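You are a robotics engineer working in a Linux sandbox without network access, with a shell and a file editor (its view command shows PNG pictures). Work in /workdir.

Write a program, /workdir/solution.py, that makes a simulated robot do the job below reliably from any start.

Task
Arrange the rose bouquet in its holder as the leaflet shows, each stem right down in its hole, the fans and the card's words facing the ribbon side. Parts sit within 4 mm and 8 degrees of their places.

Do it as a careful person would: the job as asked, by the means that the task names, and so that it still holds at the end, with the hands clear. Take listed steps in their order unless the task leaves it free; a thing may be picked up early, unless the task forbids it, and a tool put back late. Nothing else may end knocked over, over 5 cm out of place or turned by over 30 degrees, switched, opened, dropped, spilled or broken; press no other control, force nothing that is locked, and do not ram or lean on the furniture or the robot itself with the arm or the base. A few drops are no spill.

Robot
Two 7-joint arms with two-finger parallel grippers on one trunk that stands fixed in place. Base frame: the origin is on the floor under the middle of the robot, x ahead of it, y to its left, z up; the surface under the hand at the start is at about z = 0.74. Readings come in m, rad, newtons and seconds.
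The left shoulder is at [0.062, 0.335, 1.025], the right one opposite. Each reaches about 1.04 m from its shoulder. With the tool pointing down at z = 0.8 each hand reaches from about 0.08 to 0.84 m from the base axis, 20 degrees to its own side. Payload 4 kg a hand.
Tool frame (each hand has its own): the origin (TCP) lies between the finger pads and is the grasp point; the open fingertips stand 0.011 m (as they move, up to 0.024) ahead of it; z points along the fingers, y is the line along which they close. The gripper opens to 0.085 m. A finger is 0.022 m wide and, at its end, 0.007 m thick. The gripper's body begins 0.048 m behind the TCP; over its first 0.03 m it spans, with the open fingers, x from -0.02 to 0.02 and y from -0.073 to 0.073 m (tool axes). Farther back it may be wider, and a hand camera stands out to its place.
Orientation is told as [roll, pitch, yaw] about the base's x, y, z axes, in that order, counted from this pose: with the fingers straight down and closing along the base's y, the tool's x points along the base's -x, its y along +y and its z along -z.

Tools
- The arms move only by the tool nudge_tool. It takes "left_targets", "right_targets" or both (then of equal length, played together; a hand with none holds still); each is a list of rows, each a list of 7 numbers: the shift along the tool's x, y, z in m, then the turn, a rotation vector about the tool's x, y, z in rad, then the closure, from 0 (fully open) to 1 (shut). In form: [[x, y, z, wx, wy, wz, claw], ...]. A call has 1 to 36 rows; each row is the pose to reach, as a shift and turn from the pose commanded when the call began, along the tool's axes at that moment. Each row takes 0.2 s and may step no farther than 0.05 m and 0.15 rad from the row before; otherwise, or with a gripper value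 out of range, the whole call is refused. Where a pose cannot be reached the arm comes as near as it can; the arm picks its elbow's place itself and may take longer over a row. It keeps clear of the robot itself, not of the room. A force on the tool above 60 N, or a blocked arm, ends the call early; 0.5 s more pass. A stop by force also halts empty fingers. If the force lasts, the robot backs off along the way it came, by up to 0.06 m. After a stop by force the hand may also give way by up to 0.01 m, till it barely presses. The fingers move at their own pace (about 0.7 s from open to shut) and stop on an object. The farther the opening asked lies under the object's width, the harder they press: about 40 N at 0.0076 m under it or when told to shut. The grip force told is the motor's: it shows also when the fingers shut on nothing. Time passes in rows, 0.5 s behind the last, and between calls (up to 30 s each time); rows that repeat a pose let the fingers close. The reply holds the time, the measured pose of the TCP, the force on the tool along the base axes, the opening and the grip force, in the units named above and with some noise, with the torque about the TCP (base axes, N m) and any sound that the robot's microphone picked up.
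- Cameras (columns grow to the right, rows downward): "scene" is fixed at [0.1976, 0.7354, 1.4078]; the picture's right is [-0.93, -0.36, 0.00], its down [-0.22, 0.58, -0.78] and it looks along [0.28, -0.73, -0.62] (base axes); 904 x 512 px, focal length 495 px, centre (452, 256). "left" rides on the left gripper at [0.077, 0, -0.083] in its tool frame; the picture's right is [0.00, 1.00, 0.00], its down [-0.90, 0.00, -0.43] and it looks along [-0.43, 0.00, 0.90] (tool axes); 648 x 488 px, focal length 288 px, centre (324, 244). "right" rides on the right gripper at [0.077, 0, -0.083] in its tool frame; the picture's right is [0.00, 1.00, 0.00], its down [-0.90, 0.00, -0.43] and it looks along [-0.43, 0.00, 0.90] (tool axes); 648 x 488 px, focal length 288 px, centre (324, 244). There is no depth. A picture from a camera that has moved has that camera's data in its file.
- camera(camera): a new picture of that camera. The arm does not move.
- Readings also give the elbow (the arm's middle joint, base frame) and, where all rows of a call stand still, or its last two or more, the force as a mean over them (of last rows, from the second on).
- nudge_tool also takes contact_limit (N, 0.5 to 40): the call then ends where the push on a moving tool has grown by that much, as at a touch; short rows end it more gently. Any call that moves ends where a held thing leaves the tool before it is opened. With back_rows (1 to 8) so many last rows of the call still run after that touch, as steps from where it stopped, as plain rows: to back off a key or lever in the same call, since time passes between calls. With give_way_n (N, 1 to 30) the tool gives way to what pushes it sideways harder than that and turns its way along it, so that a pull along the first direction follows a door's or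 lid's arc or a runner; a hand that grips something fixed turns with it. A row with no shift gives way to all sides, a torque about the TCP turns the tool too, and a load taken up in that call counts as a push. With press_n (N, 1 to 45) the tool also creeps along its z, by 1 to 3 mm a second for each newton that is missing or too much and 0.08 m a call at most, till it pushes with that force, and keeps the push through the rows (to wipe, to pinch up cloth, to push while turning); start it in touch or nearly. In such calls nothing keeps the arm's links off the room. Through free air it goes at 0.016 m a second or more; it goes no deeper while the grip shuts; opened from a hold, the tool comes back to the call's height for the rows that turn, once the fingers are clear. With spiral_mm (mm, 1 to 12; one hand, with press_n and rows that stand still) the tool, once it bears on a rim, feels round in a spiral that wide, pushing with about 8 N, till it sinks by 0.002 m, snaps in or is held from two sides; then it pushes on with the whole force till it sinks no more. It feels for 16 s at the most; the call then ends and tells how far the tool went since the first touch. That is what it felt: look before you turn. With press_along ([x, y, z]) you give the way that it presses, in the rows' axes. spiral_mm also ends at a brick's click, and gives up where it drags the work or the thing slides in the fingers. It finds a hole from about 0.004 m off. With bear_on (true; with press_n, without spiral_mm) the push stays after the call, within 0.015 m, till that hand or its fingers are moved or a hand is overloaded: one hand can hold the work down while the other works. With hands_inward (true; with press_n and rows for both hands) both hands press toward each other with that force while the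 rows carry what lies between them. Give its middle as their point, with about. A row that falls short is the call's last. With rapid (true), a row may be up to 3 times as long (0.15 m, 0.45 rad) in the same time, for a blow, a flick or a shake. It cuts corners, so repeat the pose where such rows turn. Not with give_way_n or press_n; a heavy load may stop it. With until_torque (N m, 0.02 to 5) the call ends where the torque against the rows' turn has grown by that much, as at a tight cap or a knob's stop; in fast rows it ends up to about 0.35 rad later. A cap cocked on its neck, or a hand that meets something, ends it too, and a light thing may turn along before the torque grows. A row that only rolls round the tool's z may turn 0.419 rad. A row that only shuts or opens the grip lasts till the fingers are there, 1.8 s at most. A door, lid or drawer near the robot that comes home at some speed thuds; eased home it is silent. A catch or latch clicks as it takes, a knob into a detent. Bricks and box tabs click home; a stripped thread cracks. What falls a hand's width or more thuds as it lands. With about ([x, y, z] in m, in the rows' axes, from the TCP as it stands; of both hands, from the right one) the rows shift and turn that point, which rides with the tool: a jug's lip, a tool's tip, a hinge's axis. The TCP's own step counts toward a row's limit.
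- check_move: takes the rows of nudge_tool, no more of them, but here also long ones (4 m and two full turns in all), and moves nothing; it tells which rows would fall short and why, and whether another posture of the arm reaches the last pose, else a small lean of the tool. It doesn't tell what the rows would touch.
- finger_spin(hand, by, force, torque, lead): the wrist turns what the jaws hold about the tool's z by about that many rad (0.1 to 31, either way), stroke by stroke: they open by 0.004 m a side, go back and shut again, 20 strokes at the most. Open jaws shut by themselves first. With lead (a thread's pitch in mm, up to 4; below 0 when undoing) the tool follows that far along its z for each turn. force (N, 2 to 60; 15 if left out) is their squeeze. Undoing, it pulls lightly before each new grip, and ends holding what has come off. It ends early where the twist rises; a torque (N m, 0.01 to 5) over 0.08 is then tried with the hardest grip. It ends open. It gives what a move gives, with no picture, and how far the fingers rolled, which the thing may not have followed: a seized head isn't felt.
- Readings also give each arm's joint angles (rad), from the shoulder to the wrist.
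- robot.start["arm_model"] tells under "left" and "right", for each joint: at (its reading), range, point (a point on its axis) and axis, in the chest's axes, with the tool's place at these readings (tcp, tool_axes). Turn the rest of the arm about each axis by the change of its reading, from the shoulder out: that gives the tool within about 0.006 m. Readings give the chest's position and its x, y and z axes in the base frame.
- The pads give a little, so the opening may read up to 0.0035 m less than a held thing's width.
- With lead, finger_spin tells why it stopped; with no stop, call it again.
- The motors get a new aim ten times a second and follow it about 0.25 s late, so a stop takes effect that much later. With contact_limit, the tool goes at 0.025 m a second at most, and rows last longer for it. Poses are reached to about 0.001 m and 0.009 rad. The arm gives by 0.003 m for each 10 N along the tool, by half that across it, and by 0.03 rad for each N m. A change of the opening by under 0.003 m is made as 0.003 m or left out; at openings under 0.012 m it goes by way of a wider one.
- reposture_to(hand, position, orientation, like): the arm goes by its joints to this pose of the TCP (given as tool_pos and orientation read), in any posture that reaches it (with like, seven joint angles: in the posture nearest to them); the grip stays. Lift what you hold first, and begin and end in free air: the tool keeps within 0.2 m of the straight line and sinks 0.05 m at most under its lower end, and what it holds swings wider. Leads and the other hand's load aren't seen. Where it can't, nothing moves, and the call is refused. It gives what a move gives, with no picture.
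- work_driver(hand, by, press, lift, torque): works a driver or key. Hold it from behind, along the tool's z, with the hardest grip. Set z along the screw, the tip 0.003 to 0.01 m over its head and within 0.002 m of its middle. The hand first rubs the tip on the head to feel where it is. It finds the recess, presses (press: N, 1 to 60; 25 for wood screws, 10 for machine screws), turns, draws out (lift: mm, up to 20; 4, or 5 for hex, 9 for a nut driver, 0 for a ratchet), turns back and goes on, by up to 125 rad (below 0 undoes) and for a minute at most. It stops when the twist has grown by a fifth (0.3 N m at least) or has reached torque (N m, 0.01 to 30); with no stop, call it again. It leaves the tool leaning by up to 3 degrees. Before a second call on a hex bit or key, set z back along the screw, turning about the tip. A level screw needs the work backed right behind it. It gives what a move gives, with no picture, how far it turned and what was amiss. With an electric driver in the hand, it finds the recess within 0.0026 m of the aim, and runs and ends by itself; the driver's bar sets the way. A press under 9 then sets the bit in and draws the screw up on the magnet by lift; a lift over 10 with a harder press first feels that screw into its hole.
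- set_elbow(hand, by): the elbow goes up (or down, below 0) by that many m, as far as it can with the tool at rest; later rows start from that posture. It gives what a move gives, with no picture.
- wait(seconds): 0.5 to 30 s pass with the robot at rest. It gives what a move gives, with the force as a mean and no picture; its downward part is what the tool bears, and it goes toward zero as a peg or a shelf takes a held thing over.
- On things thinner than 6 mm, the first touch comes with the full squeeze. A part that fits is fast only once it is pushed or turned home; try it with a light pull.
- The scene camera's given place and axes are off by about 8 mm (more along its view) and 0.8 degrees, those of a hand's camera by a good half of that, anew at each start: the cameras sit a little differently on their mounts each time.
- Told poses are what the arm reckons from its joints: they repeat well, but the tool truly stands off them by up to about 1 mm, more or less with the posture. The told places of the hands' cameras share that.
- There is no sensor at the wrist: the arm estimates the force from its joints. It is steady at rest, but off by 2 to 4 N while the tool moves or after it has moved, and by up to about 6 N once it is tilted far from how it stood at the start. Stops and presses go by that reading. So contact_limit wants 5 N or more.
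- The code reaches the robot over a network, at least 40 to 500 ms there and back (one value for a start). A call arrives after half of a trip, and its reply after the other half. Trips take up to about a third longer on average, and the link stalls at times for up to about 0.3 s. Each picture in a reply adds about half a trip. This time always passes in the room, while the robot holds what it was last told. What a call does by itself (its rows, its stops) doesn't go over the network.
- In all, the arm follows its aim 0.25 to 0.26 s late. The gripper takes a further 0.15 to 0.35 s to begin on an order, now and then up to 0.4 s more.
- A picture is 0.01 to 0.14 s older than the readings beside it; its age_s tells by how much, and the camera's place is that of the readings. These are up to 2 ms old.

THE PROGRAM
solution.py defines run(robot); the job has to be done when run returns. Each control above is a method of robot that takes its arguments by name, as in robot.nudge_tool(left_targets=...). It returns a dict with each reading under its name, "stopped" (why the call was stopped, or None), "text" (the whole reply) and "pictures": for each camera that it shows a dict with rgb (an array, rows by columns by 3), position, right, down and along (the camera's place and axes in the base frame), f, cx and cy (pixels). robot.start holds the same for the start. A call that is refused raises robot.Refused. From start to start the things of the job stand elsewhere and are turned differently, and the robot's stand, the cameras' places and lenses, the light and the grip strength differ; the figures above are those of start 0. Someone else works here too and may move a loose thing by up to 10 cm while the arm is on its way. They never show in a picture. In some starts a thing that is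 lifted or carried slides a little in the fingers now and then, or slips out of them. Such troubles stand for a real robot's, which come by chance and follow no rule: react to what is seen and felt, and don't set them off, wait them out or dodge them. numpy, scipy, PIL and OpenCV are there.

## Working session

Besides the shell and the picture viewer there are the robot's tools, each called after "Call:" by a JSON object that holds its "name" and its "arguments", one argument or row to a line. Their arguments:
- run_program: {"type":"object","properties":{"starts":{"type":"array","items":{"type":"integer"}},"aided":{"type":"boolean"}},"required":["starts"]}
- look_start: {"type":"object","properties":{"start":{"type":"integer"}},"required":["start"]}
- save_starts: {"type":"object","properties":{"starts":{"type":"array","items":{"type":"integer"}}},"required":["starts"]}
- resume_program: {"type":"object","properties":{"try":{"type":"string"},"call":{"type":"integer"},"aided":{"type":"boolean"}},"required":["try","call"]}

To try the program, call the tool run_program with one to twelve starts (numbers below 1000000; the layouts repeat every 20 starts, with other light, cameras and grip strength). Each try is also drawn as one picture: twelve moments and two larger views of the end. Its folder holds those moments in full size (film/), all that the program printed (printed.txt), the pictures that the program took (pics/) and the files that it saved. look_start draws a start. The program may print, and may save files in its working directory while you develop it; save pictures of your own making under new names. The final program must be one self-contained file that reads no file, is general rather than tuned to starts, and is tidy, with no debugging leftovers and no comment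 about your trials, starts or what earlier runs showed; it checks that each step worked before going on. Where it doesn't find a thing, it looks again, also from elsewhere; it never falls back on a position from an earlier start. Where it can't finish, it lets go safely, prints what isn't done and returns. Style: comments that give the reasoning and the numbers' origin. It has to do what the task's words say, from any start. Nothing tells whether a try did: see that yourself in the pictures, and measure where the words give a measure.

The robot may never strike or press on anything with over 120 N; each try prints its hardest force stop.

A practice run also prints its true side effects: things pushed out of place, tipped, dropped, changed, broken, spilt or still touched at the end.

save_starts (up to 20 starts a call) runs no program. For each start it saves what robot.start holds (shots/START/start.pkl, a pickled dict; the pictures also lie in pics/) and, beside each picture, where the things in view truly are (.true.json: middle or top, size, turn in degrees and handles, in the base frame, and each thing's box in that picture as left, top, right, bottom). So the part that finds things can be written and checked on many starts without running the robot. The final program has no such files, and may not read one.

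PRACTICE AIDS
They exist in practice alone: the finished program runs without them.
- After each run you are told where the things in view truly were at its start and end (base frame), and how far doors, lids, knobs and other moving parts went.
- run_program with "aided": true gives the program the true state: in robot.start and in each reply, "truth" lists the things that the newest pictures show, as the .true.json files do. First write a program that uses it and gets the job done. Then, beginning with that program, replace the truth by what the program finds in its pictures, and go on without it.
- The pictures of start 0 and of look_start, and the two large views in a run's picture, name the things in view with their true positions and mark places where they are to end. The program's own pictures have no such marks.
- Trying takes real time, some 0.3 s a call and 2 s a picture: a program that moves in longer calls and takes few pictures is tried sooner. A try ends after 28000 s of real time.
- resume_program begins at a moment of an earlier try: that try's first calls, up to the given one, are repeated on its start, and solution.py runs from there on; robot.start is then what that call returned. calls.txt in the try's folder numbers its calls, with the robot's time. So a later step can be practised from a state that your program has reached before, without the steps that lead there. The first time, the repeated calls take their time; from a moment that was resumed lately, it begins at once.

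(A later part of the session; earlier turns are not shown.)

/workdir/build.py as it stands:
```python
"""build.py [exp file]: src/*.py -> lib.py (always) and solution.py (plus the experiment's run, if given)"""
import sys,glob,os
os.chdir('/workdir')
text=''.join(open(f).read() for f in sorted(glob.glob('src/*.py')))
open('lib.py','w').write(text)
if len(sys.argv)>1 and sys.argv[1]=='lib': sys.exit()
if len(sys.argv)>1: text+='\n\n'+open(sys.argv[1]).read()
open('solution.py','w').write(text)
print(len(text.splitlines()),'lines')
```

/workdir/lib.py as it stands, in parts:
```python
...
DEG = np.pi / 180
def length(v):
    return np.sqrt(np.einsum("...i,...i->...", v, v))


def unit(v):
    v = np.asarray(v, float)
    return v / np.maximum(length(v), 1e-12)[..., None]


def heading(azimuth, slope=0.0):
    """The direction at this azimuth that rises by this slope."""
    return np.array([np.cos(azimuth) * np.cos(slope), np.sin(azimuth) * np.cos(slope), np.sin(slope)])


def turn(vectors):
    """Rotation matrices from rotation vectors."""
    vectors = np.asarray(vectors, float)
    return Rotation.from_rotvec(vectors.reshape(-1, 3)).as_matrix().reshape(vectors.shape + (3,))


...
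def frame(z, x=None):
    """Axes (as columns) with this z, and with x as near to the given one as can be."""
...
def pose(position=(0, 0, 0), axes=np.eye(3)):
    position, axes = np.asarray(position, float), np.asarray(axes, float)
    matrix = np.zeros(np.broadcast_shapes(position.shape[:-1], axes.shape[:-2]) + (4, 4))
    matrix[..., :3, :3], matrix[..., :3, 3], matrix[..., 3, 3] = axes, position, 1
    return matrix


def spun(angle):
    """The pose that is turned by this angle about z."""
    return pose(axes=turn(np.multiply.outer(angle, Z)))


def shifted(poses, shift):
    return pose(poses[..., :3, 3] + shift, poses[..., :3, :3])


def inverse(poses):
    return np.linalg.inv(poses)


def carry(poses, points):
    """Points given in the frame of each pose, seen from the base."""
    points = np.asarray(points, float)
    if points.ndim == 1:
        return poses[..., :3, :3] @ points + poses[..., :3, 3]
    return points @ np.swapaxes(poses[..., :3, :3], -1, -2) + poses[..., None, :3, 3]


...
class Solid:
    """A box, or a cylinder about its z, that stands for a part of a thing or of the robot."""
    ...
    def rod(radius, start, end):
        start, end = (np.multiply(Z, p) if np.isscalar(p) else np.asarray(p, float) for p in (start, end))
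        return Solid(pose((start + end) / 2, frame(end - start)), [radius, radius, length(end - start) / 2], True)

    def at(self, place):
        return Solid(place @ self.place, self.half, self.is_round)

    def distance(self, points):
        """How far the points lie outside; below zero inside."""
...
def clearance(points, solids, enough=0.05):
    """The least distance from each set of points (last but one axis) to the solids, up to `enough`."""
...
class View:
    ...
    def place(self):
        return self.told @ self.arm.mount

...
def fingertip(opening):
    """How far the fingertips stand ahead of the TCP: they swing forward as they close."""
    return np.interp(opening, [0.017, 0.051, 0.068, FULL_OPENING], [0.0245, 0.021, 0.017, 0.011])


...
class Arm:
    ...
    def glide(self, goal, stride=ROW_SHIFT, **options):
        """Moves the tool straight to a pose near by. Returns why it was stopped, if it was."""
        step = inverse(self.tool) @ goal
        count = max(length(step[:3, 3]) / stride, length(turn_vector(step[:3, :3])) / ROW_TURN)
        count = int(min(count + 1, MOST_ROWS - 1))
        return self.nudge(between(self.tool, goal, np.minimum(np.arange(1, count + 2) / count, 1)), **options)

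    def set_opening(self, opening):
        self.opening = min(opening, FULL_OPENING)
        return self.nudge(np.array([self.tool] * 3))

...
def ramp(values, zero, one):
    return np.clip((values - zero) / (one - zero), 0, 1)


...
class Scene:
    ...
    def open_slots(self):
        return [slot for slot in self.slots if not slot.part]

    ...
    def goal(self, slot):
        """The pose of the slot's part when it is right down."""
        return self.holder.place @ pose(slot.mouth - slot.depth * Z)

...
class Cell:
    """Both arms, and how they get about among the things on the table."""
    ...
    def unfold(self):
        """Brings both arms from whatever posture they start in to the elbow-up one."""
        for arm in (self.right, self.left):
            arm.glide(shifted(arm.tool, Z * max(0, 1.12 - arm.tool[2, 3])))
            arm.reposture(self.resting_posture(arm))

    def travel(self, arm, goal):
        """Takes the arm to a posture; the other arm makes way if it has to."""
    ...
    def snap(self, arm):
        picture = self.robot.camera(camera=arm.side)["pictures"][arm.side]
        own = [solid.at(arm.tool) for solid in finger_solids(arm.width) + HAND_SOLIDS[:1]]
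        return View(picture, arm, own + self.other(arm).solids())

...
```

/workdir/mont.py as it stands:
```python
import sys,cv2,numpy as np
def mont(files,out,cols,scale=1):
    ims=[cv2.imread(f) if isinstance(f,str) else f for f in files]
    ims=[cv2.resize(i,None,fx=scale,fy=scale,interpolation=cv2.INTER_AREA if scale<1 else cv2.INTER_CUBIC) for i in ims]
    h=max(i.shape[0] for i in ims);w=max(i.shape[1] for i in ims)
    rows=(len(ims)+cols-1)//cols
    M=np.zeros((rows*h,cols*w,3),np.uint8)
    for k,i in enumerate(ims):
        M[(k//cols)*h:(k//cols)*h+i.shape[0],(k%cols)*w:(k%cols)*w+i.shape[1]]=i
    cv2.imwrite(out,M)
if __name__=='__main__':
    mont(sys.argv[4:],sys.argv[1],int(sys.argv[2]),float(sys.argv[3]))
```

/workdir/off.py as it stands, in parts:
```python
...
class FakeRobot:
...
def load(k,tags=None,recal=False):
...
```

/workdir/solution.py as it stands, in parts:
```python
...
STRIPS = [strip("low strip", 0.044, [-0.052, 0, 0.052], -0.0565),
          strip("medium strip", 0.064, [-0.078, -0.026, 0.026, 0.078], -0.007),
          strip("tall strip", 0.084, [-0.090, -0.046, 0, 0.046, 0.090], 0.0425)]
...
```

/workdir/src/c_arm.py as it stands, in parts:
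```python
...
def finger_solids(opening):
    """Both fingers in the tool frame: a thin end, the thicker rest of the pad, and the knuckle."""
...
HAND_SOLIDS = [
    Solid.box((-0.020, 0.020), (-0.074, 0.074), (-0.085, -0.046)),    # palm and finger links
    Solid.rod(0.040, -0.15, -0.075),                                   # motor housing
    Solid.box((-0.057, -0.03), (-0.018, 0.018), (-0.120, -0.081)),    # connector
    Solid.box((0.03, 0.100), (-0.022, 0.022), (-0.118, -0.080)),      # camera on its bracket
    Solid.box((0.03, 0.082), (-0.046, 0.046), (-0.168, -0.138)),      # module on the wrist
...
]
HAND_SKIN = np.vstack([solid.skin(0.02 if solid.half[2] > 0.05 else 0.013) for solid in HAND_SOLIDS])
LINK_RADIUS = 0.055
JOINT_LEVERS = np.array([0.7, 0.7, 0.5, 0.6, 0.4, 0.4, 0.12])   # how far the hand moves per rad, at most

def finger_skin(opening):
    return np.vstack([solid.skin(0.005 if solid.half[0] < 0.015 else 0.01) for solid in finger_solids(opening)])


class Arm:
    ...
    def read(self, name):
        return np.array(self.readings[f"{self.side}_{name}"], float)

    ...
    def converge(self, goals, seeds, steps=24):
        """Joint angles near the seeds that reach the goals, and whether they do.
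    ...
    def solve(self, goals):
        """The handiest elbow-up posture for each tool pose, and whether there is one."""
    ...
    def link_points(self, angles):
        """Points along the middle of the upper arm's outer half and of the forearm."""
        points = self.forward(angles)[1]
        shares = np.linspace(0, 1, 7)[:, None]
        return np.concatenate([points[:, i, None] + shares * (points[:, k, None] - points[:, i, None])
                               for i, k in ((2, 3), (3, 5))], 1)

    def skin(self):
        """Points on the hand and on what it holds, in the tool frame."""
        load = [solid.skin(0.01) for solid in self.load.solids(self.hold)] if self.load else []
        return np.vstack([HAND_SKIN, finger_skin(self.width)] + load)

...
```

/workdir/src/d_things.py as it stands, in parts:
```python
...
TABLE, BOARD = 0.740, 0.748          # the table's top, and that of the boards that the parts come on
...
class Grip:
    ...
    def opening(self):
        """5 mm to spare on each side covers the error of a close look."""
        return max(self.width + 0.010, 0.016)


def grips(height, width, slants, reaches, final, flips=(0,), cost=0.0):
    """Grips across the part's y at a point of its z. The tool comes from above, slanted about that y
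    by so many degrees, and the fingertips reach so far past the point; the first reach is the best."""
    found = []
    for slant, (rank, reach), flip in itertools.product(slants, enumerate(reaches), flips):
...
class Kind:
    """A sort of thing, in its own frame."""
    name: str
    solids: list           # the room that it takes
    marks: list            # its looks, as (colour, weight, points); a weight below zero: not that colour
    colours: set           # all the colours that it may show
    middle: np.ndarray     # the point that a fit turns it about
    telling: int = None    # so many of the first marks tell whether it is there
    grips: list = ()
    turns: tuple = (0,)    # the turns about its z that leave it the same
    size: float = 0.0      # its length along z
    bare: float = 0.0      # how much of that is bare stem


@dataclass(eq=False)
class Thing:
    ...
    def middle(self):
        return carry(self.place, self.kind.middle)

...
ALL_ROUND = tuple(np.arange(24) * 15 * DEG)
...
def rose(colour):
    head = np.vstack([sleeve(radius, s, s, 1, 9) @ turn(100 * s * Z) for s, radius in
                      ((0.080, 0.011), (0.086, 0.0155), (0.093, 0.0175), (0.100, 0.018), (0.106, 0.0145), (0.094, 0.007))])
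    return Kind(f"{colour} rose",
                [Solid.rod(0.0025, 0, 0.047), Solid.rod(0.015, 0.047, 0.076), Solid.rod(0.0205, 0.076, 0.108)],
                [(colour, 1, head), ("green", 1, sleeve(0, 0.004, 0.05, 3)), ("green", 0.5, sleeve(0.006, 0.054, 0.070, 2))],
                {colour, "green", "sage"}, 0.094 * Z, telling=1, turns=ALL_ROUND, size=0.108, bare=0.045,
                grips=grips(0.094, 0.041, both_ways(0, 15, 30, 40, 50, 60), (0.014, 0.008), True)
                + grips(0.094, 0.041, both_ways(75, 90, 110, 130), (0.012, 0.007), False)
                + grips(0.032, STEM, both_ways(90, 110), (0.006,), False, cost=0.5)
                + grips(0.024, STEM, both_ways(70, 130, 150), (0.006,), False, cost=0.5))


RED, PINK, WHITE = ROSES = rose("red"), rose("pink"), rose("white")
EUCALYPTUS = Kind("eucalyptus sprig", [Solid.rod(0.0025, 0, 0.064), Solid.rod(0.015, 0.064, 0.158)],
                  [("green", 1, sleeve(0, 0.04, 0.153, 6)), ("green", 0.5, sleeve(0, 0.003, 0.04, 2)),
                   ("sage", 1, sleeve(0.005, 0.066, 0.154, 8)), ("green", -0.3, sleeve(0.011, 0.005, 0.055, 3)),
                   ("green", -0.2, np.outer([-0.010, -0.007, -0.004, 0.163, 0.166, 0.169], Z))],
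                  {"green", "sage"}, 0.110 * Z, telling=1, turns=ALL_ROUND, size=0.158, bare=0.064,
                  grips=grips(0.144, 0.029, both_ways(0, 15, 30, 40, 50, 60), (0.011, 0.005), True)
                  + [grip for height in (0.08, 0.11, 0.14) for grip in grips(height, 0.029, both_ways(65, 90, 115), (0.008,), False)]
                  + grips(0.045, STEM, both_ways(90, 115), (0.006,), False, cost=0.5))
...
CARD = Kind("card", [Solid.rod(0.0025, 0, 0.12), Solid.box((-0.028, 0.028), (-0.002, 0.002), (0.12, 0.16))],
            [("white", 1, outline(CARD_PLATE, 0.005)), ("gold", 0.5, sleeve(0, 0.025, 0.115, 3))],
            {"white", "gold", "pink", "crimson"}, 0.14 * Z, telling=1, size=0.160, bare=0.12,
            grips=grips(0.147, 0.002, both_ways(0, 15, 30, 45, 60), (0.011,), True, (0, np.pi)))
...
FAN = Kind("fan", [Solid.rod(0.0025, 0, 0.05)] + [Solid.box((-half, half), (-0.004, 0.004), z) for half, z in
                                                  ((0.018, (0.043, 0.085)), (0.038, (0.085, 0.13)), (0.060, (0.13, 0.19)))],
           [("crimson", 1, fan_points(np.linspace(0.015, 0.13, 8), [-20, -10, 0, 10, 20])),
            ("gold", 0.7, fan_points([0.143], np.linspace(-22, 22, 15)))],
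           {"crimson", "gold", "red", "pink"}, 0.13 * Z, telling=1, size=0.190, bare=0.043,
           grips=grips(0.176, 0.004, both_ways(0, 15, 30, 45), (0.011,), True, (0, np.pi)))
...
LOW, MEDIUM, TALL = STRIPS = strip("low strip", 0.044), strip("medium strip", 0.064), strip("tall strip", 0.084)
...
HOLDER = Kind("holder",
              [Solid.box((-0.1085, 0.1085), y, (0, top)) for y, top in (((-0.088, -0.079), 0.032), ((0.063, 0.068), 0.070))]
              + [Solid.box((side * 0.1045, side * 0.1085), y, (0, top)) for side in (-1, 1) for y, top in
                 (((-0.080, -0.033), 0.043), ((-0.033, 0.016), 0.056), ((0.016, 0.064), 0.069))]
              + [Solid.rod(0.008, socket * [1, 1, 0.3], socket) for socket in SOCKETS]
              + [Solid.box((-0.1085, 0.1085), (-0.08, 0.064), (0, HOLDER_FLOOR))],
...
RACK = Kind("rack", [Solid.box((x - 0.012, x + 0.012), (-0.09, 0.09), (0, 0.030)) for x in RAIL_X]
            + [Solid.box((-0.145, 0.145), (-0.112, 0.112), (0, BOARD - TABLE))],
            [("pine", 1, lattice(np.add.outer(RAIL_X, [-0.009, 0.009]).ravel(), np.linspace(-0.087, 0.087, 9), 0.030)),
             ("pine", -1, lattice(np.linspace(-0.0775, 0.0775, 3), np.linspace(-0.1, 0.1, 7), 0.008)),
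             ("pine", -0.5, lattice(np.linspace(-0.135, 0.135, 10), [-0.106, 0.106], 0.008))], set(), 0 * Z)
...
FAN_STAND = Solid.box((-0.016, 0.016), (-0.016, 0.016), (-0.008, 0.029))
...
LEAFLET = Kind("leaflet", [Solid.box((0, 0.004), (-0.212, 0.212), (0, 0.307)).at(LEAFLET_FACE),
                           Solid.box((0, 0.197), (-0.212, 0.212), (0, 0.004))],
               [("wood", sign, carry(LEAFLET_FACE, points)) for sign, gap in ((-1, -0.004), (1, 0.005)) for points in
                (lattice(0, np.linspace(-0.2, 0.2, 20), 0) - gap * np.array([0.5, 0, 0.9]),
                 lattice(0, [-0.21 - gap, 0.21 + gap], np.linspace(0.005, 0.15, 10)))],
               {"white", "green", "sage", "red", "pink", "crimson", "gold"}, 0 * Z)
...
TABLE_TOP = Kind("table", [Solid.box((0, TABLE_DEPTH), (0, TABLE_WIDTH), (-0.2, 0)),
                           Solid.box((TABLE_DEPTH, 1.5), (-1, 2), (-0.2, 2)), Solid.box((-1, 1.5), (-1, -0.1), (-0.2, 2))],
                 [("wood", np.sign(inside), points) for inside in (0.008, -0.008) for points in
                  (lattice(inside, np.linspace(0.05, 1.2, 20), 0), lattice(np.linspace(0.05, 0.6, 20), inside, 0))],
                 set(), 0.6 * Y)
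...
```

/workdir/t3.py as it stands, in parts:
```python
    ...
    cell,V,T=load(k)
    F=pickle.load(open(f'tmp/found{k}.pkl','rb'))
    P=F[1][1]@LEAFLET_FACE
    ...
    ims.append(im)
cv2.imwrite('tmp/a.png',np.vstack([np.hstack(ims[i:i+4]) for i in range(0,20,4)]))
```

```bash
cd /workdir; python3 - <<'EOF'
s=open('src/c_arm.py').read()
s=s.replace('''HAND_SKIN = np.vstack([solid.skin(0.02 if solid.half[2] > 0.05 else 0.013) for solid in HAND_SOLIDS])
''','''HAND_SKINS = [solid.skin(0.02 if solid.half[2] > 0.05 else 0.013) for solid in HAND_SOLIDS]
''')
s=s.replace('''def finger_skin(opening):
    return np.vstack([solid.skin(0.005 if solid.half[0] < 0.015 else 0.01) for solid in finger_solids(opening)])
''','''def finger_skins(opening):
    return [solid.skin(0.005 if solid.half[0] < 0.015 else 0.01) for solid in finger_solids(opening)]
''')
s=s.replace("np.vstack([HAND_SKIN, finger_skin(self.width)] + load)","np.vstack(HAND_SKINS + finger_skins(self.width) + load)")
open('src/c_arm.py','w').write(s)

s=open('src/d_things.py').read()
s=s.replace('''        return max(self.width + 0.010, 0.016)
''','''        return max(self.width + 0.010, 0.016)

    @property
    def release(self):
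        """Fingers that let go are centred on the part and need less room."""
        return max(self.width + 0.006, 0.013)
''')
s=s.replace('''    bare: float = 0.0      # how much of that is bare stem
''','''    bare: float = 0.0      # how much of that is bare stem
    lying: np.ndarray = None   # its pose when it lies on a level surface
''')
s=s.replace("turns=ALL_ROUND, size=0.108, bare=0.045,\n","turns=ALL_ROUND, size=0.108, bare=0.045,\n                lying=pose(0.0025 * Z, turn(77 * DEG * Y)),\n")
s=s.replace("turns=ALL_ROUND, size=0.158, bare=0.064,\n","turns=ALL_ROUND, size=0.158, bare=0.064,\n                  lying=pose(0.015 * Z, turn(90 * DEG * Y)),\n")
open('src/d_things.py','w').write(s)
EOF
cat > src/h_plan.py <<'EOF'


# ----------------------------------------------------------------------------------------------
# Choosing the part, the arm and the grip
# ----------------------------------------------------------------------------------------------

APPROACH = 0.06       # the fingers come and go along their own line over this distance
HOVER = 0.05          # a part begins its way down this far over its hole
EASY = 1.2            # a plan of this cost is taken without a search for a better one


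@dataclass(eq=False)
class Visit:
    """The tool's pose at a thing, with the straight ways to it and away from it."""
    tool: np.ndarray
    way_in: np.ndarray     # from that pose to where the way in begins
    way_out: np.ndarray
    posture: np.ndarray    # where the way in begins
    cost: float


@dataclass(eq=False)
class Plan:
    arm: Arm
    part: Thing
    grip: Grip
    pick: Visit
    slot: Slot             # None if the part is only to be laid down where it can be gripped better
    cost: float


def skin_gaps(skins, tools, solids, enough):
    return np.min([clearance(carry(tools, skin), solids, enough) for skin in skins], 0)


def assess(arm, tools, way_in, way_out, opening, solids):
    """What it costs to visit each of these poses, and the postures to begin with. Poses that are out
    of reach, or that leave too little room, cost infinitely much."""
    costs, postures = np.zeros(len(tools)), np.zeros((len(tools), 7))
    ways = [np.broadcast_to(way, (len(tools), 3)) for way in (way_in, way_out)]
    wrists = carry(tools, -0.31 * Z)
    chosen = np.flatnonzero((tools[:, 2, 2] < -0.15) & (length(wrists - arm.shoulder) < 0.74))
    near = [solid for solid in solids if len(chosen) and solid.distance(tools[chosen, :3, 3]).min() < 0.42]
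    # The fingers need 1 mm and would like 6; the hand, farther from what was looked at, 5 and 15.
    for skins, least, ample in ((finger_skins(opening), 0.001, 0.006), (HAND_SKINS, 0.005, 0.015)):
        gaps = np.full(len(tools), ample)
        for shift in [0 * ways[0]] + [share * way for way in ways for share in (0.15, 0.4, 0.7, 1)]:
            if len(chosen):
                gaps[chosen] = np.minimum(gaps[chosen], skin_gaps(skins, shifted(tools, shift)[chosen], near, ample))
                chosen = chosen[gaps[chosen] > least]
        costs += 1.5 * ((ample - gaps) / (ample - least)) ** 2
    if len(chosen):
        postures[chosen], reached = arm.solve(shifted(tools, ways[0])[chosen])
        chosen = chosen[reached]
    angles = postures.copy()
    for shift in (0 * ways[0], ways[1]):
        if len(chosen):
            ends, reached = arm.converge(shifted(tools, shift)[chosen], angles[chosen], 10)
            room = clearance(arm.link_points(ends), solids, 0.1) - LINK_RADIUS
            sound = reached & (room > 0.01) & (np.abs(ends - angles[chosen]).max(1) < 0.7)
            angles[chosen] = ends
            # A wrist that is nearly straight, or an elbow, makes the joints race in a straight move.
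            costs[chosen] += ramp(np.abs(ends[:, 5]), 0.5, 0.15) + 0.3 * ramp(ends[:, 3], 0.7, 0.4)
            chosen = chosen[sound]
    costs += 0.1 * np.abs(postures[:, 4]) + 0.03 * np.abs(postures[:, 6]) + 0.5 * (postures[:, 5] < 0)
    return np.where(np.isin(np.arange(len(tools)), chosen), costs, np.inf), postures


def best_visits(arm, grips, tools, way_in, way_out, openings, solids, surcharge=0.0):
    """The best visit with each grip, of its row of tool poses. A way of None leads along the fingers."""
    visits = {}
    ways = [-APPROACH * tools[..., :3, 2] if way is None else np.broadcast_to(way, tools.shape[:2] + (3,))
            for way in (way_in, way_out)]
    for opening in sorted(set(openings)):
        rows = np.flatnonzero(np.equal(openings, opening))
        costs, postures = assess(arm, tools[rows].reshape(-1, 4, 4), *(way[rows].reshape(-1, 3) for way in ways), opening, solids)
        costs = costs.reshape(len(rows), -1) + np.broadcast_to(surcharge, tools.shape[:2])[rows]
        for row, cost, posture in zip(rows, costs, postures.reshape(len(rows), -1, 7)):
            best = np.argmin(cost)
            if np.isfinite(cost[best]):
                visits[grips[row]] = Visit(tools[row, best], ways[0][row, best], ways[1][row, best], posture[best], cost[best])
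    return visits


def way_up(part, solids):
    """The shift that takes the part out from among its neighbours, and a cost for brushing them."""
    if part.standing or part.kind in STRIPS:
        return 0.07 * Z, 0.0
    shifts = 0.07 * unit([Z + lean * heading(azimuth) for lean in (0, 0.5, 1) for azimuth in np.arange(8) * np.pi / 4])
    skin = np.vstack([solid.skin(0.006) for solid in part.solids()])
    points = skin + shifts[:, None, None] * np.linspace(0.15, 1, 7)[:, None, None]
    costs = 100 * (0.003 - clearance(points, solids, 0.003)).mean(1) + 4 * length(shifts[:, :2])
    return shifts[np.argmin(costs)], costs.min()


class Planner:
    def __init__(self, cell):
        self.cell, self.scene = cell, cell.scene
        self.failures = []     # tool poses at which a pick came to nothing

    def picks(self, arm, part, grips):
        solids = self.scene.solids(part)
        if not part.standing and part.kind not in STRIPS:
            # What the part lies on may not be known, so the fingers stay above its lowest point.
            lowest = min(solid.skin(0.01)[:, 2].min() for solid in part.solids())
            solids.append(Solid.rod(0.03, [*part.middle[:2], TABLE - 0.01], [*part.middle[:2], lowest - 0.004]))
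        lift, brush = way_up(part, solids)
        tools = part.place @ spun(np.array(part.kind.turns)) @ np.array([grip.place for grip in grips])[:, None]
        surcharge = np.full(tools.shape[:2], brush)
        for failure in self.failures:
            alike = np.einsum("...ij,ij->...", tools[..., :3, 1:3], failure[:3, 1:3]) / 2
            surcharge += ramp(alike, 0.85, 1) * (length(tools[..., :3, 3] - failure[:3, 3]) < 0.015)
        return best_visits(arm, grips, tools, None, lift, [grip.opening for grip in grips], solids, surcharge)

    def seats(self, arm, slot, grips, holds):
        """Visits to a slot, for the part held in these ways."""
        tools = self.scene.goal(slot) @ spun(np.array(slot.kind.turns)) @ inverse(np.array(holds))[:, None]
        rise = slot.depth + HOVER if slot.depth else 0.09
        return best_visits(arm, grips, tools, rise * Z, None, [grip.release for grip in grips], self.scene.solids())

    def nearer_first(self, point):
        return sorted((self.cell.left, self.cell.right), key=lambda arm: length(arm.shoulder - point))

    def direct(self, parts, slots, arms=None):
        """The best way to take one of the parts straight to one of the slots, or None."""
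        best, seats = None, {}
        for part in parts:
            for arm in arms or self.nearer_first(part.middle):
                if best and best.cost < EASY:
                    return best
                grips = [grip for grip in part.kind.grips if grip.final]
                picks = self.picks(arm, part, grips)
                for slot in slots:
                    if not picks or slot.kind is not part.kind:
                        continue
                    if (arm, slot) not in seats:
                        seats[arm, slot] = self.seats(arm, slot, grips, [inverse(grip.place) for grip in grips])
                    for grip in picks.keys() & seats[arm, slot].keys():
                        cost = grip.cost + picks[grip].cost + seats[arm, slot][grip].cost
                        if not best or cost < best.cost:
                            best = Plan(arm, part, grip, picks[grip], slot, cost)
        return best
EOF
cat > t4.py <<'EOF'
from off import *
KINDS={k.name:k for k in (RED,PINK,WHITE,EUCALYPTUS,CARD,FAN,LOW,MEDIUM,TALL,HOLDER,RACK,LEAFLET,TABLE_TOP)}
def setup(k):
    cell=Cell(FakeRobot(k)); sc=cell.scene
    F=[Thing(KINDS[n],p,s,st) for n,p,s,st in pickle.load(open(f'tmp/found{k}.pkl','rb'))]
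    sc.table,sc.leaflet,sc.rack,sc.holder=F[:4]; sc.loose=F[4:]
    sc.stands=[FAN_STAND.at(t.place) for t in sc.loose if t.kind is FAN]
    return cell,sc
def slant(g): return round(np.arctan2(-g.place[0,2],-g.place[2,2])/DEG)
if __name__=='__main__':
  for k in map(int,sys.argv[1:]):
    cell,sc=setup(k); pl=Planner(cell); out=[]; t0=time.process_time()
    while sc.open_slots():
        step=sc.open_slots()[0].step; slots=[s for s in sc.open_slots() if s.step==step]
        parts=sorted([p for p in sc.loose if any(s.kind is p.kind for s in slots)],key=lambda p:not p.standing)
        plan=pl.direct(parts,slots)
        if plan:
            slot,part=plan.slot,plan.part
            out.append(f"{part.kind.name[:2]}{'' if part.standing or part.kind in STRIPS else '_'}{plan.arm.side[0].upper()}{slant(plan.grip)}:{plan.cost:.1f}")
        else:
            slot=slots[0]; part=next((p for p in parts if p.kind is slot.kind),None)
            if part is None: out.append('MISS')
            else:
                gs=[g for g in part.kind.grips if g.final]
                out.append(f"**{part.kind.name[:2]}"+str([(len(pl.picks(a,part,gs)),len(pl.picks(a,part,part.kind.grips)),len(pl.seats(a,slot,gs,[inverse(g.place) for g in gs]))) for a in (cell.left,cell.right)]).replace(' ',''))
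        if part: sc.loose.remove(part)
        slot.part=Thing(slot.kind,sc.goal(slot),1,True)
    print(k,' '.join(out),round(time.process_time()-t0))
EOF
cat p2.sh; ./p2.sh t4.py $(seq 10 29)
```

```text
#!/bin/bash
# p2.sh script args... : run halves in parallel
s=$1; shift; n=$(( ($#+1)/2 )); a=("$@")
python3 $s ${a[@]:0:$n} > tmp/o1.txt 2>&1 & sleep 1; python3 $s ${a[@]:$n} > tmp/o2.txt 2>&1; wait; cat tmp/o1.txt tmp/o2.txt
10 loL0:0.6 meL0:0.1 **ta[(0,0,10),(0,0,10)] piR0:0.0 piR0:0.0 whR0:0.0 reR0:0.0 whR0:0.0 whR0:0.6 re_R60:2.3 **re[(0,0,21),(0,14,19)] **re[(0,0,18),(0,9,22)] euR0:0.0 eu_R-50:2.0 caR0:0.1 faL0:0.2 faL0:0.2 28
11 loL-15:0.5 meL0:0.1 **ta[(0,0,8),(0,0,10)] piR0:0.0 piR0:0.0 whR0:0.0 reR0:0.0 whR0:0.0 whR0:0.6 **re[(0,4,9),(0,9,11)] **re[(0,0,22),(0,0,20)] **re[(0,0,22),(0,0,21)] **eu[(0,0,22),(0,14,22)] **eu[(0,7,22),(0,7,22)] caR0:0.1 faL0:0.2 faL0:0.2 27
12 loL0:0.3 meL0:0.1 taL0:0.1 piR0:0.0 whR0:0.0 pi_L-50:3.2 reR0:0.0 reR15:0.3 whR0:0.6 whR0:0.6 re_R-50:3.3 **re[(0,0,22),(0,0,21)] **eu[(0,10,22),(0,12,22)] **eu[(0,3,22),(0,7,16)] caR-15:0.4 faL0:0.2 MISS 24
13 loL0:0.6 meL0:0.1 **ta[(0,0,10),(0,0,10)] piR0:0.0 whR0:0.0 **pi[(0,7,14),(0,9,12)] reR0:0.0 reR0:0.0 wh_R40:1.6 **wh[(0,1,7),(0,5,7)] reR0:0.0 reR0:0.0 euR0:0.0 **eu[(0,6,22),(0,6,22)] caR0:0.1 faL0:0.2 faL0:0.2 27
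14 loL-15:0.5 meL0:0.1 **ta[(0,0,10),(0,0,10)] piR0:0.0 whR0:0.0 **pi[(0,3,12),(0,2,22)] reR0:0.0 reR0:0.0 whR0:0.6 **wh[(0,0,6),(0,0,7)] re_R60:3.9 **re[(0,0,22),(0,9,18)] **eu[(0,2,22),(0,12,22)] **eu[(0,0,22),(0,6,22)] caR0:0.1 faL0:0.2 faL0:0.3 27
15 loL0:0.3 meL0:0.1 **ta[(0,0,10),(0,0,10)] piR0:0.0 whR0:0.0 **pi[(0,13,22),(2,17,12)] re_R50:1.2 re_R40:1.4 **wh[(0,0,7),(0,19,9)] **wh[(0,0,6),(0,0,7)] **re[(0,0,19),(0,0,17)] **re[(0,0,21),(0,4,22)] **eu[(0,4,22),(0,4,20)] **eu[(0,0,22),(0,4,22)] caR15:0.4 faL0:0.2 faL0:0.3 26
16 loL0:0.4 meL0:0.1 **ta[(0,0,8),(0,0,10)] piR0:0.0 whR0:0.0 **pi[(0,0,22),(0,0,12)] reR0:0.0 reR0:0.0 wh_R40:2.6 **wh[(2,4,6),(6,13,7)] re_R50:3.4 **re[(0,0,21),(0,0,22)] euR0:0.0 **eu[(0,0,22),(0,0,20)] caR0:0.1 faL0:0.2 faL-15:0.7 29
17 loL0:0.4 meL0:0.1 taL-30:1.7 piR0:0.0 whR0:0.0 pi_R60:1.8 whR0:0.0 whR0:0.6 re_R-60:3.4 **re[(0,1,22),(0,5,11)] **re[(0,1,21),(0,6,21)] MISS **eu[(0,6,22),(0,9,20)] MISS caR0:0.1 faL0:0.2 faL0:0.3 20
18 **lo[(0,0,10),(0,0,10)] meL0:0.1 **ta[(0,0,10),(0,0,8)] piR0:0.1 whR0:0.0 **pi[(0,4,13),(0,8,16)] reR0:0.0 reR0:0.0 whR0:0.6 **wh[(0,1,7),(2,7,7)] re_R-30:0.8 MISS **eu[(0,0,20),(0,4,22)] **eu[(0,0,22),(0,7,22)] caR0:0.1 faL0:0.2 faL15:0.7 26
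19 loL0:0.5 meL0:0.1 **ta[(0,0,10),(0,0,10)] piR0:0.0 whR0:0.0 pi_L-40:2.7 reR0:0.0 reR0:0.0 **wh[(0,0,7),(0,0,7)] **wh[(0,0,6),(0,0,7)] reR0:0.0 **re[(0,0,21),(0,8,21)] euR0:0.0 **eu[(0,2,22),(0,8,20)] caR0:0.2 faL0:0.2 faL-15:0.6 25
20 loL0:0.6 meL0:0.1 **ta[(0,0,10),(0,0,10)] piR0:0.0 piR0:0.0 whR0:0.0 reR0:0.0 whR0:0.0 **re[(0,0,11),(0,3,18)] MISS **re[(0,0,21),(0,4,22)] **re[(0,0,21),(0,19,22)] euR0:0.0 **eu[(0,1,22),(0,4,22)] caR0:0.1 faL0:0.2 faL0:0.2 28
21 loL0:0.4 meL0:0.1 **ta[(0,0,10),(0,0,10)] piR0:0.0 pi_R40:1.4 wh_R40:2.9 reR0:0.0 reR0:0.0 wh_R50:2.3 **wh[(0,0,6),(0,10,7)] re_R-15:1.0 **re[(0,0,20),(0,0,21)] **eu[(0,1,22),(0,4,22)] **eu[(0,0,20),(0,10,22)] caR0:0.1 faL-45:1.2 faR15:0.7 26
22 loL0:0.5 meL0:0.1 taL0:0.1 piR0:0.0 whR0:0.0 pi_R60:1.6 reR0:0.0 reR0:0.0 whR0:0.6 **wh[(0,0,6),(0,0,7)] re_R50:2.0 **re[(0,0,21),(0,8,17)] **eu[(0,2,22),(0,6,22)] **eu[(0,2,22),(0,8,22)] caR0:0.1 faL0:0.2 MISS 27
23 loL0:0.2 meL0:0.1 **ta[(0,0,10),(0,0,10)] piR0:0.0 whR0:0.0 **pi[(0,6,18),(2,12,16)] reR0:0.0 reR0:0.1 wh_R-15:1.3 **wh[(1,4,6),(1,11,6)] **re[(0,2,21),(0,2,22)] **re[(0,0,21),(0,6,22)] **eu[(0,0,20),(0,2,20)] **eu[(0,0,22),(0,5,22)] caR0:0.1 faL0:0.2 faL15:1.0 28
24 loL0:0.7 meL0:0.1 **ta[(0,0,10),(0,0,8)] piR0:0.0 whR0:0.0 **pi[(0,0,15),(0,1,16)] reR0:0.0 reR0:0.0 wh_R40:1.6 **wh[(0,0,6),(2,13,5)] **re[(0,0,21),(0,2,22)] **re[(0,0,18),(0,4,22)] euR0:0.0 **eu[(0,0,22),(0,4,22)] caR0:0.1 faL0:0.2 faL0:0.3 27
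25 loL-15:0.6 meL0:0.1 taL-15:0.4 piR0:0.0 whR0:0.0 pi_L50:2.5 reR0:0.0 reR0:0.2 whR0:0.6 whR0:0.6 re_R-30:0.8 **re[(0,0,22),(0,8,21)] euR0:0.0 **eu[(0,6,22),(0,10,20)] caR0:0.2 faL0:0.2 faL0:0.2 25
26 loL0:0.2 meL0:0.1 **ta[(0,0,2),(0,0,10)] piR0:0.0 whR0:0.0 **pi[(0,0,12),(2,12,12)] reR0:0.0 reR0:0.0 wh_R40:1.6 **wh[(0,0,6),(0,2,6)] re_R-40:1.1 re_R-60:4.8 **eu[(0,0,20),(0,0,22)] **eu[(0,0,22),(0,4,22)] caR0:0.1 faL15:0.7 faR30:1.0 25
27 loL-15:0.5 meL0:0.1 **ta[(0,0,10),(0,0,10)] whR0:0.0 **pi[(0,0,12),(0,0,22)] **pi[(0,0,13),(0,2,14)] reR0:0.0 reR0:0.0 whR0:0.6 whR0:0.6 **re[(0,3,20),(0,5,22)] **re[(0,0,21),(0,2,20)] **eu[(0,0,20),(0,7,22)] **eu[(0,0,22),(0,7,22)] caR0:0.1 faL0:0.2 faL15:0.6 27
28 loL0:0.7 meL0:0.1 **ta[(0,0,10),(0,0,10)] piR0:0.0 whR0:0.0 **pi[(0,10,14),(0,7,14)] reR0:0.0 reR0:0.0 whR0:0.6 **wh[(2,8,7),(3,11,7)] reR0:0.0 **re[(0,4,22),(0,4,21)] euR0:0.0 euR15:0.3 caR0:0.1 faL0:0.2 faL0:0.2 28
29 loL-15:0.5 meL0:0.1 **ta[(0,0,8),(0,0,0)] whR0:0.0 **pi[(0,4,16),(0,3,15)] **pi[(0,0,16),(0,0,12)] reR0:0.0 whR0:0.1 **wh[(0,0,7),(0,17,7)] **re[(0,0,12),(0,0,9)] re_L60:2.7 **re[(0,0,22),(0,8,19)] euR0:0.0 **eu[(0,8,22),(0,12,16)] caR-15:0.4 faL0:0.2 faL0:0.2 28
```

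```bash
cd /workdir; cat > t5.py <<'EOF'
from t4 import *
def top(sc,extra=[],x0=0.25,x1=0.8,y0=-0.65,y1=0.5,S=830):
    im=np.full((int((x1-x0)*S),int((y1-y0)*S),3),255,np.uint8)
    col={'red':(0,0,220),'pin':(200,120,255),'whi':(170,170,170),'euc':(0,160,0),'fan':(60,0,120),'car':(0,200,200)}
    items=[(s,col.get(t.kind.name[:3],(120,160,190))) for t in [sc.rack,sc.holder,sc.leaflet]+sc.parts() for s in t.solids()]+[(s,(255,0,0)) for s in extra]
    for s,c in sorted(items,key=lambda i:i[0].skin(0.05)[:,2].max()):
        p=s.skin(0.005 if s.is_round else 0.1); u=np.c_[(y1-p[:,1])*S,(x1-p[:,0])*S].astype(np.int32); h=cv2.convexHull(u)
        cv2.fillConvexPoly(im,h,c); cv2.polylines(im,[h],True,(0,0,0))
    for i,t in enumerate(sc.loose):
        if not t.standing and t.kind not in STRIPS: cv2.putText(im,f'{i}:{(t.middle[2]-TABLE)*1e3:.0f}',(int((y1-t.middle[1])*S),int((x1-t.middle[0])*S)),0,0.45,(255,0,0),1)
    return im
if __name__=='__main__':
    ims=[top(setup(k)[1]) for k in map(int,sys.argv[1:])]
    cv2.imwrite('tmp/a.png',np.vstack([np.hstack(ims[i:i+2]) for i in range(0,len(ims),2)]))
EOF
python3 t5.py 11 14 15 20 24 27
```

```text
(no output)
```

View /workdir/tmp/a.png

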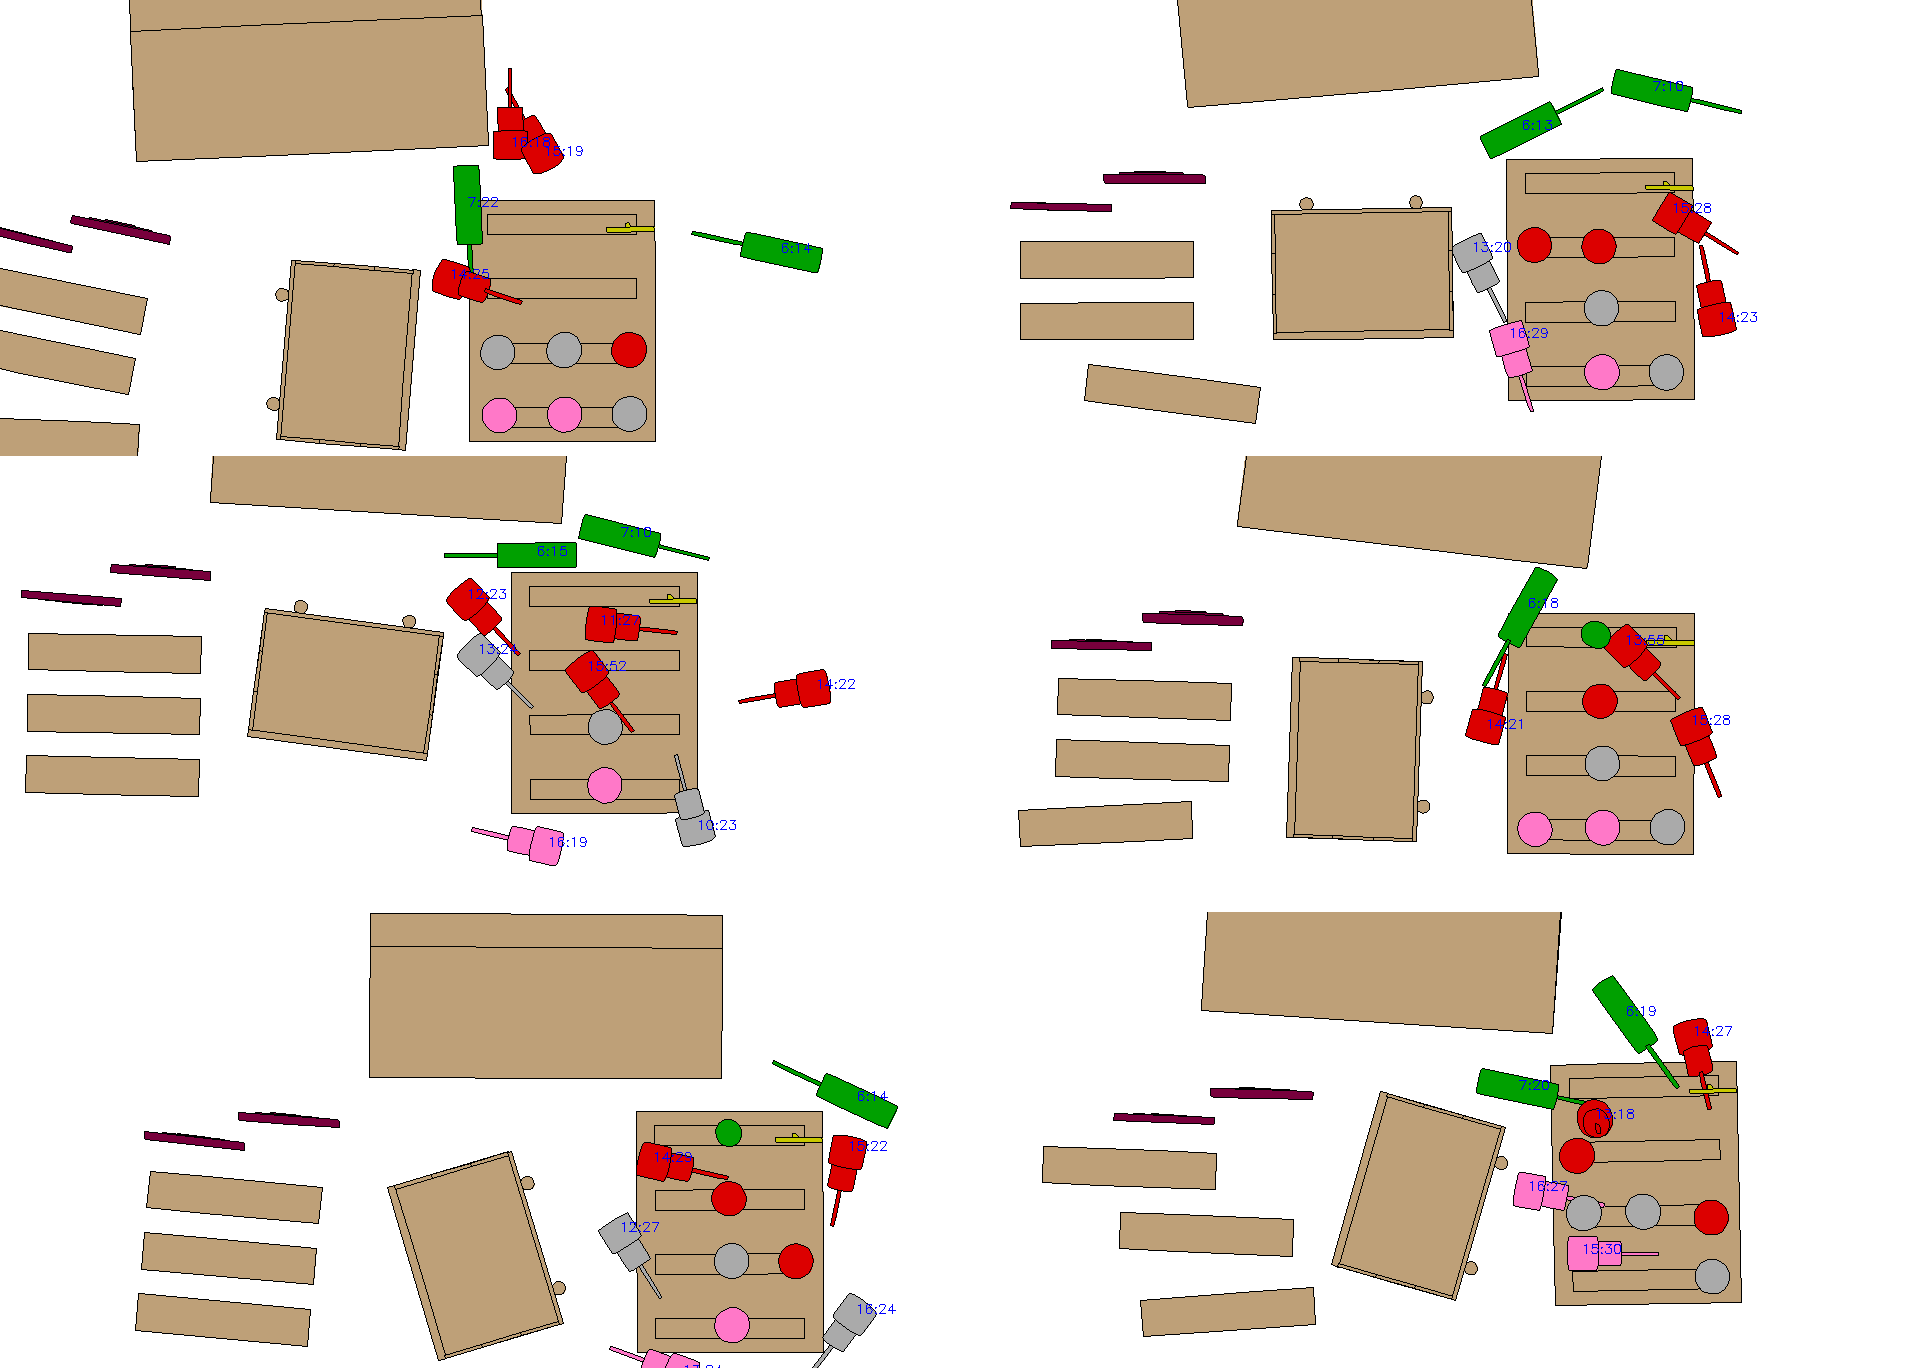

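```bash
cd /workdir; cat > t6.py <<'EOF'
from t4 import *
k,i=int(sys.argv[1]),int(sys.argv[2])
cell,sc=setup(k); part=sc.loose[i]; arm=cell.right if len(sys.argv)<4 else cell.left
sc.loose=[p for p in sc.loose if p is part or p.kind in (CARD,FAN)]
solids=sc.solids(part); print(part.kind.name,part.middle,part.axis)
for g in part.kind.grips:
    tools=part.place@spun(np.array(part.kind.turns))@g.place
    j=np.argmin(tools[:,2,2]); t=tools[j][None]
    f=skin_gaps(finger_skins(g.opening),t,solids,0.05)[0]; h=skin_gaps(HAND_SKINS,t,solids,0.05)[0]
    q,ok=arm.solve(shifted(t,-0.06*t[0,:3,2]))
    print(slant(g),g.final,'tilt %.0f f %.1f h %.1f'%(np.arccos(-t[0,2,2])/DEG,f*1e3,h*1e3),ok[0],q[0].round(2))
EOF
python3 t6.py 24 6 | head -30; python3 t6.py 15 14 | head -24
```

```text
eucalyptus sprig [ 0.5726 -0.5315  0.7537] [-0.4196 -0.9067 -0.0431]
-60 True tilt 33 f -4.1 h 31.4 True [-0.9   0.91 -0.17  1.4  -0.5   1.03  2.25]
-60 True tilt 33 f 0.9 h 32.9 True [-0.9   0.91 -0.16  1.4  -0.5   1.05  2.25]
-50 True tilt 43 f -4.6 h 35.7 True [-0.98  1.02 -0.17  1.3  -0.6   1.18  2.37]
-50 True tilt 43 f -0.2 h 40.1 True [-0.98  1.02 -0.16  1.3  -0.6   1.2   2.37]
-40 True tilt 53 f -4.6 h 22.4 True [-1.03  1.15 -0.16  1.18 -0.68  1.35  2.45]
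-40 True tilt 53 f -1.0 h 26.0 True [-1.04  1.15 -0.16  1.17 -0.68  1.36  2.45]
-30 True tilt 63 f -4.2 h 3.4 True [-1.06  1.3  -0.15  1.03 -0.76  1.52  2.49]
-30 True tilt 63 f -1.4 h 6.2 True [-1.07  1.3  -0.14  1.02 -0.76  1.54  2.49]
-15 True tilt 78 f -3.3 h -24.5 True [-1.1   1.54 -0.18  0.74 -0.85  1.78  2.46]
-15 True tilt 78 f -2.0 h -23.2 True [-1.1   1.55 -0.18  0.72 -0.85  1.79  2.45]
0 True tilt 92 f -46.1 h -67.3 False [-1.07  1.9  -0.23  0.21 -1.04  1.94 -3.  ]
0 True tilt 92 f -46.4 h -67.5 False [-1.07  1.94 -0.2   0.13 -1.1   1.94 -3.06]
15 True tilt 78 f -3.3 h -66.9 True [-1.11  1.55 -0.22  0.74 -0.81  1.77 -0.69]
15 True tilt 78 f -2.0 h -65.6 True [-1.11  1.55 -0.22  0.72 -0.81  1.78 -0.7 ]
30 True tilt 63 f -4.2 h -35.4 True [-1.04  1.29 -0.1   1.03 -0.8   1.54 -0.63]
30 True tilt 63 f -1.4 h -32.6 True [-1.05  1.29 -0.1   1.02 -0.79  1.55 -0.64]
40 True tilt 53 f -4.6 h -12.5 True [-0.99  1.15 -0.08  1.18 -0.74  1.38 -0.66]
40 True tilt 53 f -1.0 h -8.9 True [-1.    1.14 -0.08  1.17 -0.74  1.39 -0.66]
50 True tilt 43 f -4.6 h 11.0 True [-0.93  1.02 -0.07  1.31 -0.68  1.22 -0.72]
50 True tilt 43 f -0.2 h 15.4 True [-0.93  1.01 -0.07  1.3  -0.67  1.23 -0.72]
60 True tilt 33 f -4.1 h 34.6 True [-0.84  0.91 -0.06  1.41 -0.59  1.06 -0.83]
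60 True tilt 33 f 0.9 h 39.6 True [-0.85  0.9  -0.06  1.4  -0.58  1.08 -0.83]
-115 False tilt 23 f 0.7 h 0.3 True [-0.03  0.85  0.04  1.39  0.43  1.03  0.93]
-90 False tilt 5 f 3.0 h -0.2 True [-0.38  0.73 -0.06  1.54  0.01  0.79  1.47]
-65 False tilt 28 f 1.7 h 8.9 True [-0.76  0.83 -0.18  1.51 -0.46  0.89  2.1 ]
65 False tilt 28 f 1.7 h 24.2 True [-0.69  0.82 -0.06  1.51 -0.56  0.92 -0.97]
90 False tilt 5 f 3.0 h -0.2 True [-0.36  0.73 -0.02  1.54 -0.04  0.79 -1.64]
115 False tilt 23 f 0.7 h 0.3 True [ 0.02  0.85  0.13  1.39  0.36  1.01 -2.16]
-115 False tilt 23 f 1.0 h 1.2 True [-0.08  0.83  0.05  1.44  0.44  0.98  0.96]
red rose [ 0.52   -0.4821  0.7618] [ 0.1708 -0.9752  0.141 ]
-60 True tilt 22 f 4.0 h 50.0 True [-0.57  0.88 -0.09  1.32 -0.21  1.24  2.33]
-60 True tilt 22 f 9.6 h 50.0 True [-0.57  0.87 -0.09  1.31 -0.21  1.25  2.33]
-50 True tilt 32 f 3.3 h 50.0 True [-0.64  1.   -0.08  1.15 -0.3   1.42  2.41]
-50 True tilt 32 f 8.4 h 50.0 True [-0.64  1.   -0.08  1.14 -0.3   1.44  2.41]
-40 True tilt 42 f 3.1 h 44.8 True [-0.69  1.14 -0.08  0.97 -0.38  1.62  2.45]
-40 True tilt 42 f 7.6 h 49.2 True [-0.69  1.14 -0.08  0.95 -0.38  1.64  2.45]
-30 True tilt 52 f 3.5 h 31.0 True [-0.74  1.3  -0.11  0.75 -0.44  1.82  2.44]
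-30 True tilt 52 f 7.2 h 34.7 True [-0.74  1.31 -0.11  0.72 -0.44  1.84  2.43]
-15 True tilt 67 f 4.9 h 3.4 False [-0.78  1.69 -0.18  0.13 -0.6   1.94  2.23]
-15 True tilt 67 f 7.3 h 4.9 False [-0.78  1.72 -0.18  0.13 -0.61  1.94  2.2 ]
0 True tilt 82 f -35.1 h -44.8 False [-0.75  2.08 -0.25  0.13 -0.84  1.94  0.8 ]
0 True tilt 82 f -34.3 h -44.0 False [-0.74  2.1  -0.26  0.13 -0.86  1.94  0.73]
15 True tilt 67 f 4.9 h -36.7 False [-0.78  1.69 -0.19  0.13 -0.59  1.94 -0.92]
15 True tilt 67 f 7.3 h -34.3 False [-0.78  1.72 -0.2   0.13 -0.6   1.94 -0.94]
30 True tilt 52 f 3.5 h -3.6 True [-0.73  1.3  -0.08  0.75 -0.46  1.83 -0.69]
30 True tilt 52 f 7.2 h 0.0 True [-0.74  1.3  -0.09  0.73 -0.46  1.85 -0.7 ]
40 True tilt 42 f 3.1 h 19.4 True [-0.67  1.14 -0.03  0.97 -0.42  1.63 -0.67]
40 True tilt 42 f 7.6 h 23.9 True [-0.68  1.14 -0.03  0.95 -0.42  1.65 -0.67]
50 True tilt 32 f 3.3 h 42.6 True [-0.61  1.   -0.03  1.16 -0.34  1.43 -0.7 ]
50 True tilt 32 f 8.4 h 47.6 True [-0.61  0.99 -0.03  1.14 -0.34  1.45 -0.71]
60 True tilt 22 f 4.0 h 50.0 True [-0.54  0.87 -0.02  1.32 -0.26  1.24 -0.78]
60 True tilt 22 f 9.6 h 50.0 True [-0.54  0.87 -0.02  1.31 -0.26  1.26 -0.78]
-130 False tilt 48 f 4.6 h 6.2 True [0.35 0.85 0.09 1.87 1.03 0.93 0.62]
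```

```bash
cd /workdir; cat > exp/common.py <<'EOF'
import os,pickle,time
KINDS={k.name:k for k in (RED,PINK,WHITE,EUCALYPTUS,CARD,FAN,LOW,MEDIUM,TALL,HOLDER,RACK,LEAFLET,TABLE_TOP)}
def preset(cell):
    k=int(os.getcwd().split('start')[-1].split('_')[0])%20; k=k+20 if k<10 else k
    sc=cell.scene
    F=[Thing(KINDS[n],p,s,st) for n,p,s,st in pickle.load(open(f'/workdir/tmp/found{k}.pkl','rb'))]
    sc.table,sc.leaflet,sc.rack,sc.holder=F[:4]; sc.loose=F[4:]
    sc.stands=[FAN_STAND.at(t.place) for t in sc.loose if t.kind is FAN]
    return k
EOF
cat exp/common.py > exp/probe.py; cat >> exp/probe.py <<'EOF'
def run(robot):
    cell=Cell(robot); cell.unfold(); k=preset(cell); arm=cell.right
    part=cell.scene.loose[{15:14,24:6}[k]]
    ax=unit(part.axis*[1,1,0]); R=frame(-Z,ax)
    if not arm.solve(pose(part.middle+0.1*Z,R)[None])[1][0] or k==24: R=frame(-Z,-ax)
    def at(s,w,up=0): 
        p=carry(part.place,s*Z); return pose([p[0],p[1],TABLE+0.002+fingertip(w)+up],R)
    ss=np.arange(0.03,0.125,0.005) if k==15 else np.arange(0.04,0.085,0.005)
    q,ok=arm.solve(at(ss[0],0,0.1)[None]); cell.travel(arm,q[0]); arm.set_opening(0.056); cell.snap(arm)
    out=[]
    for s in ss:
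        st=arm.glide(at(s,0),contact_limit=8); arm.set_opening(0); out.append(f'{s*1e3:.0f}:{arm.width*1e3:.1f}'+('!' if st else '')); cell.snap(arm); arm.set_opening(0.056)
    print(' '.join(out)); arm.glide(at(0.06,0,0.1))
EOF
python3 build.py exp/probe.py
```

```text
1564 lines
```

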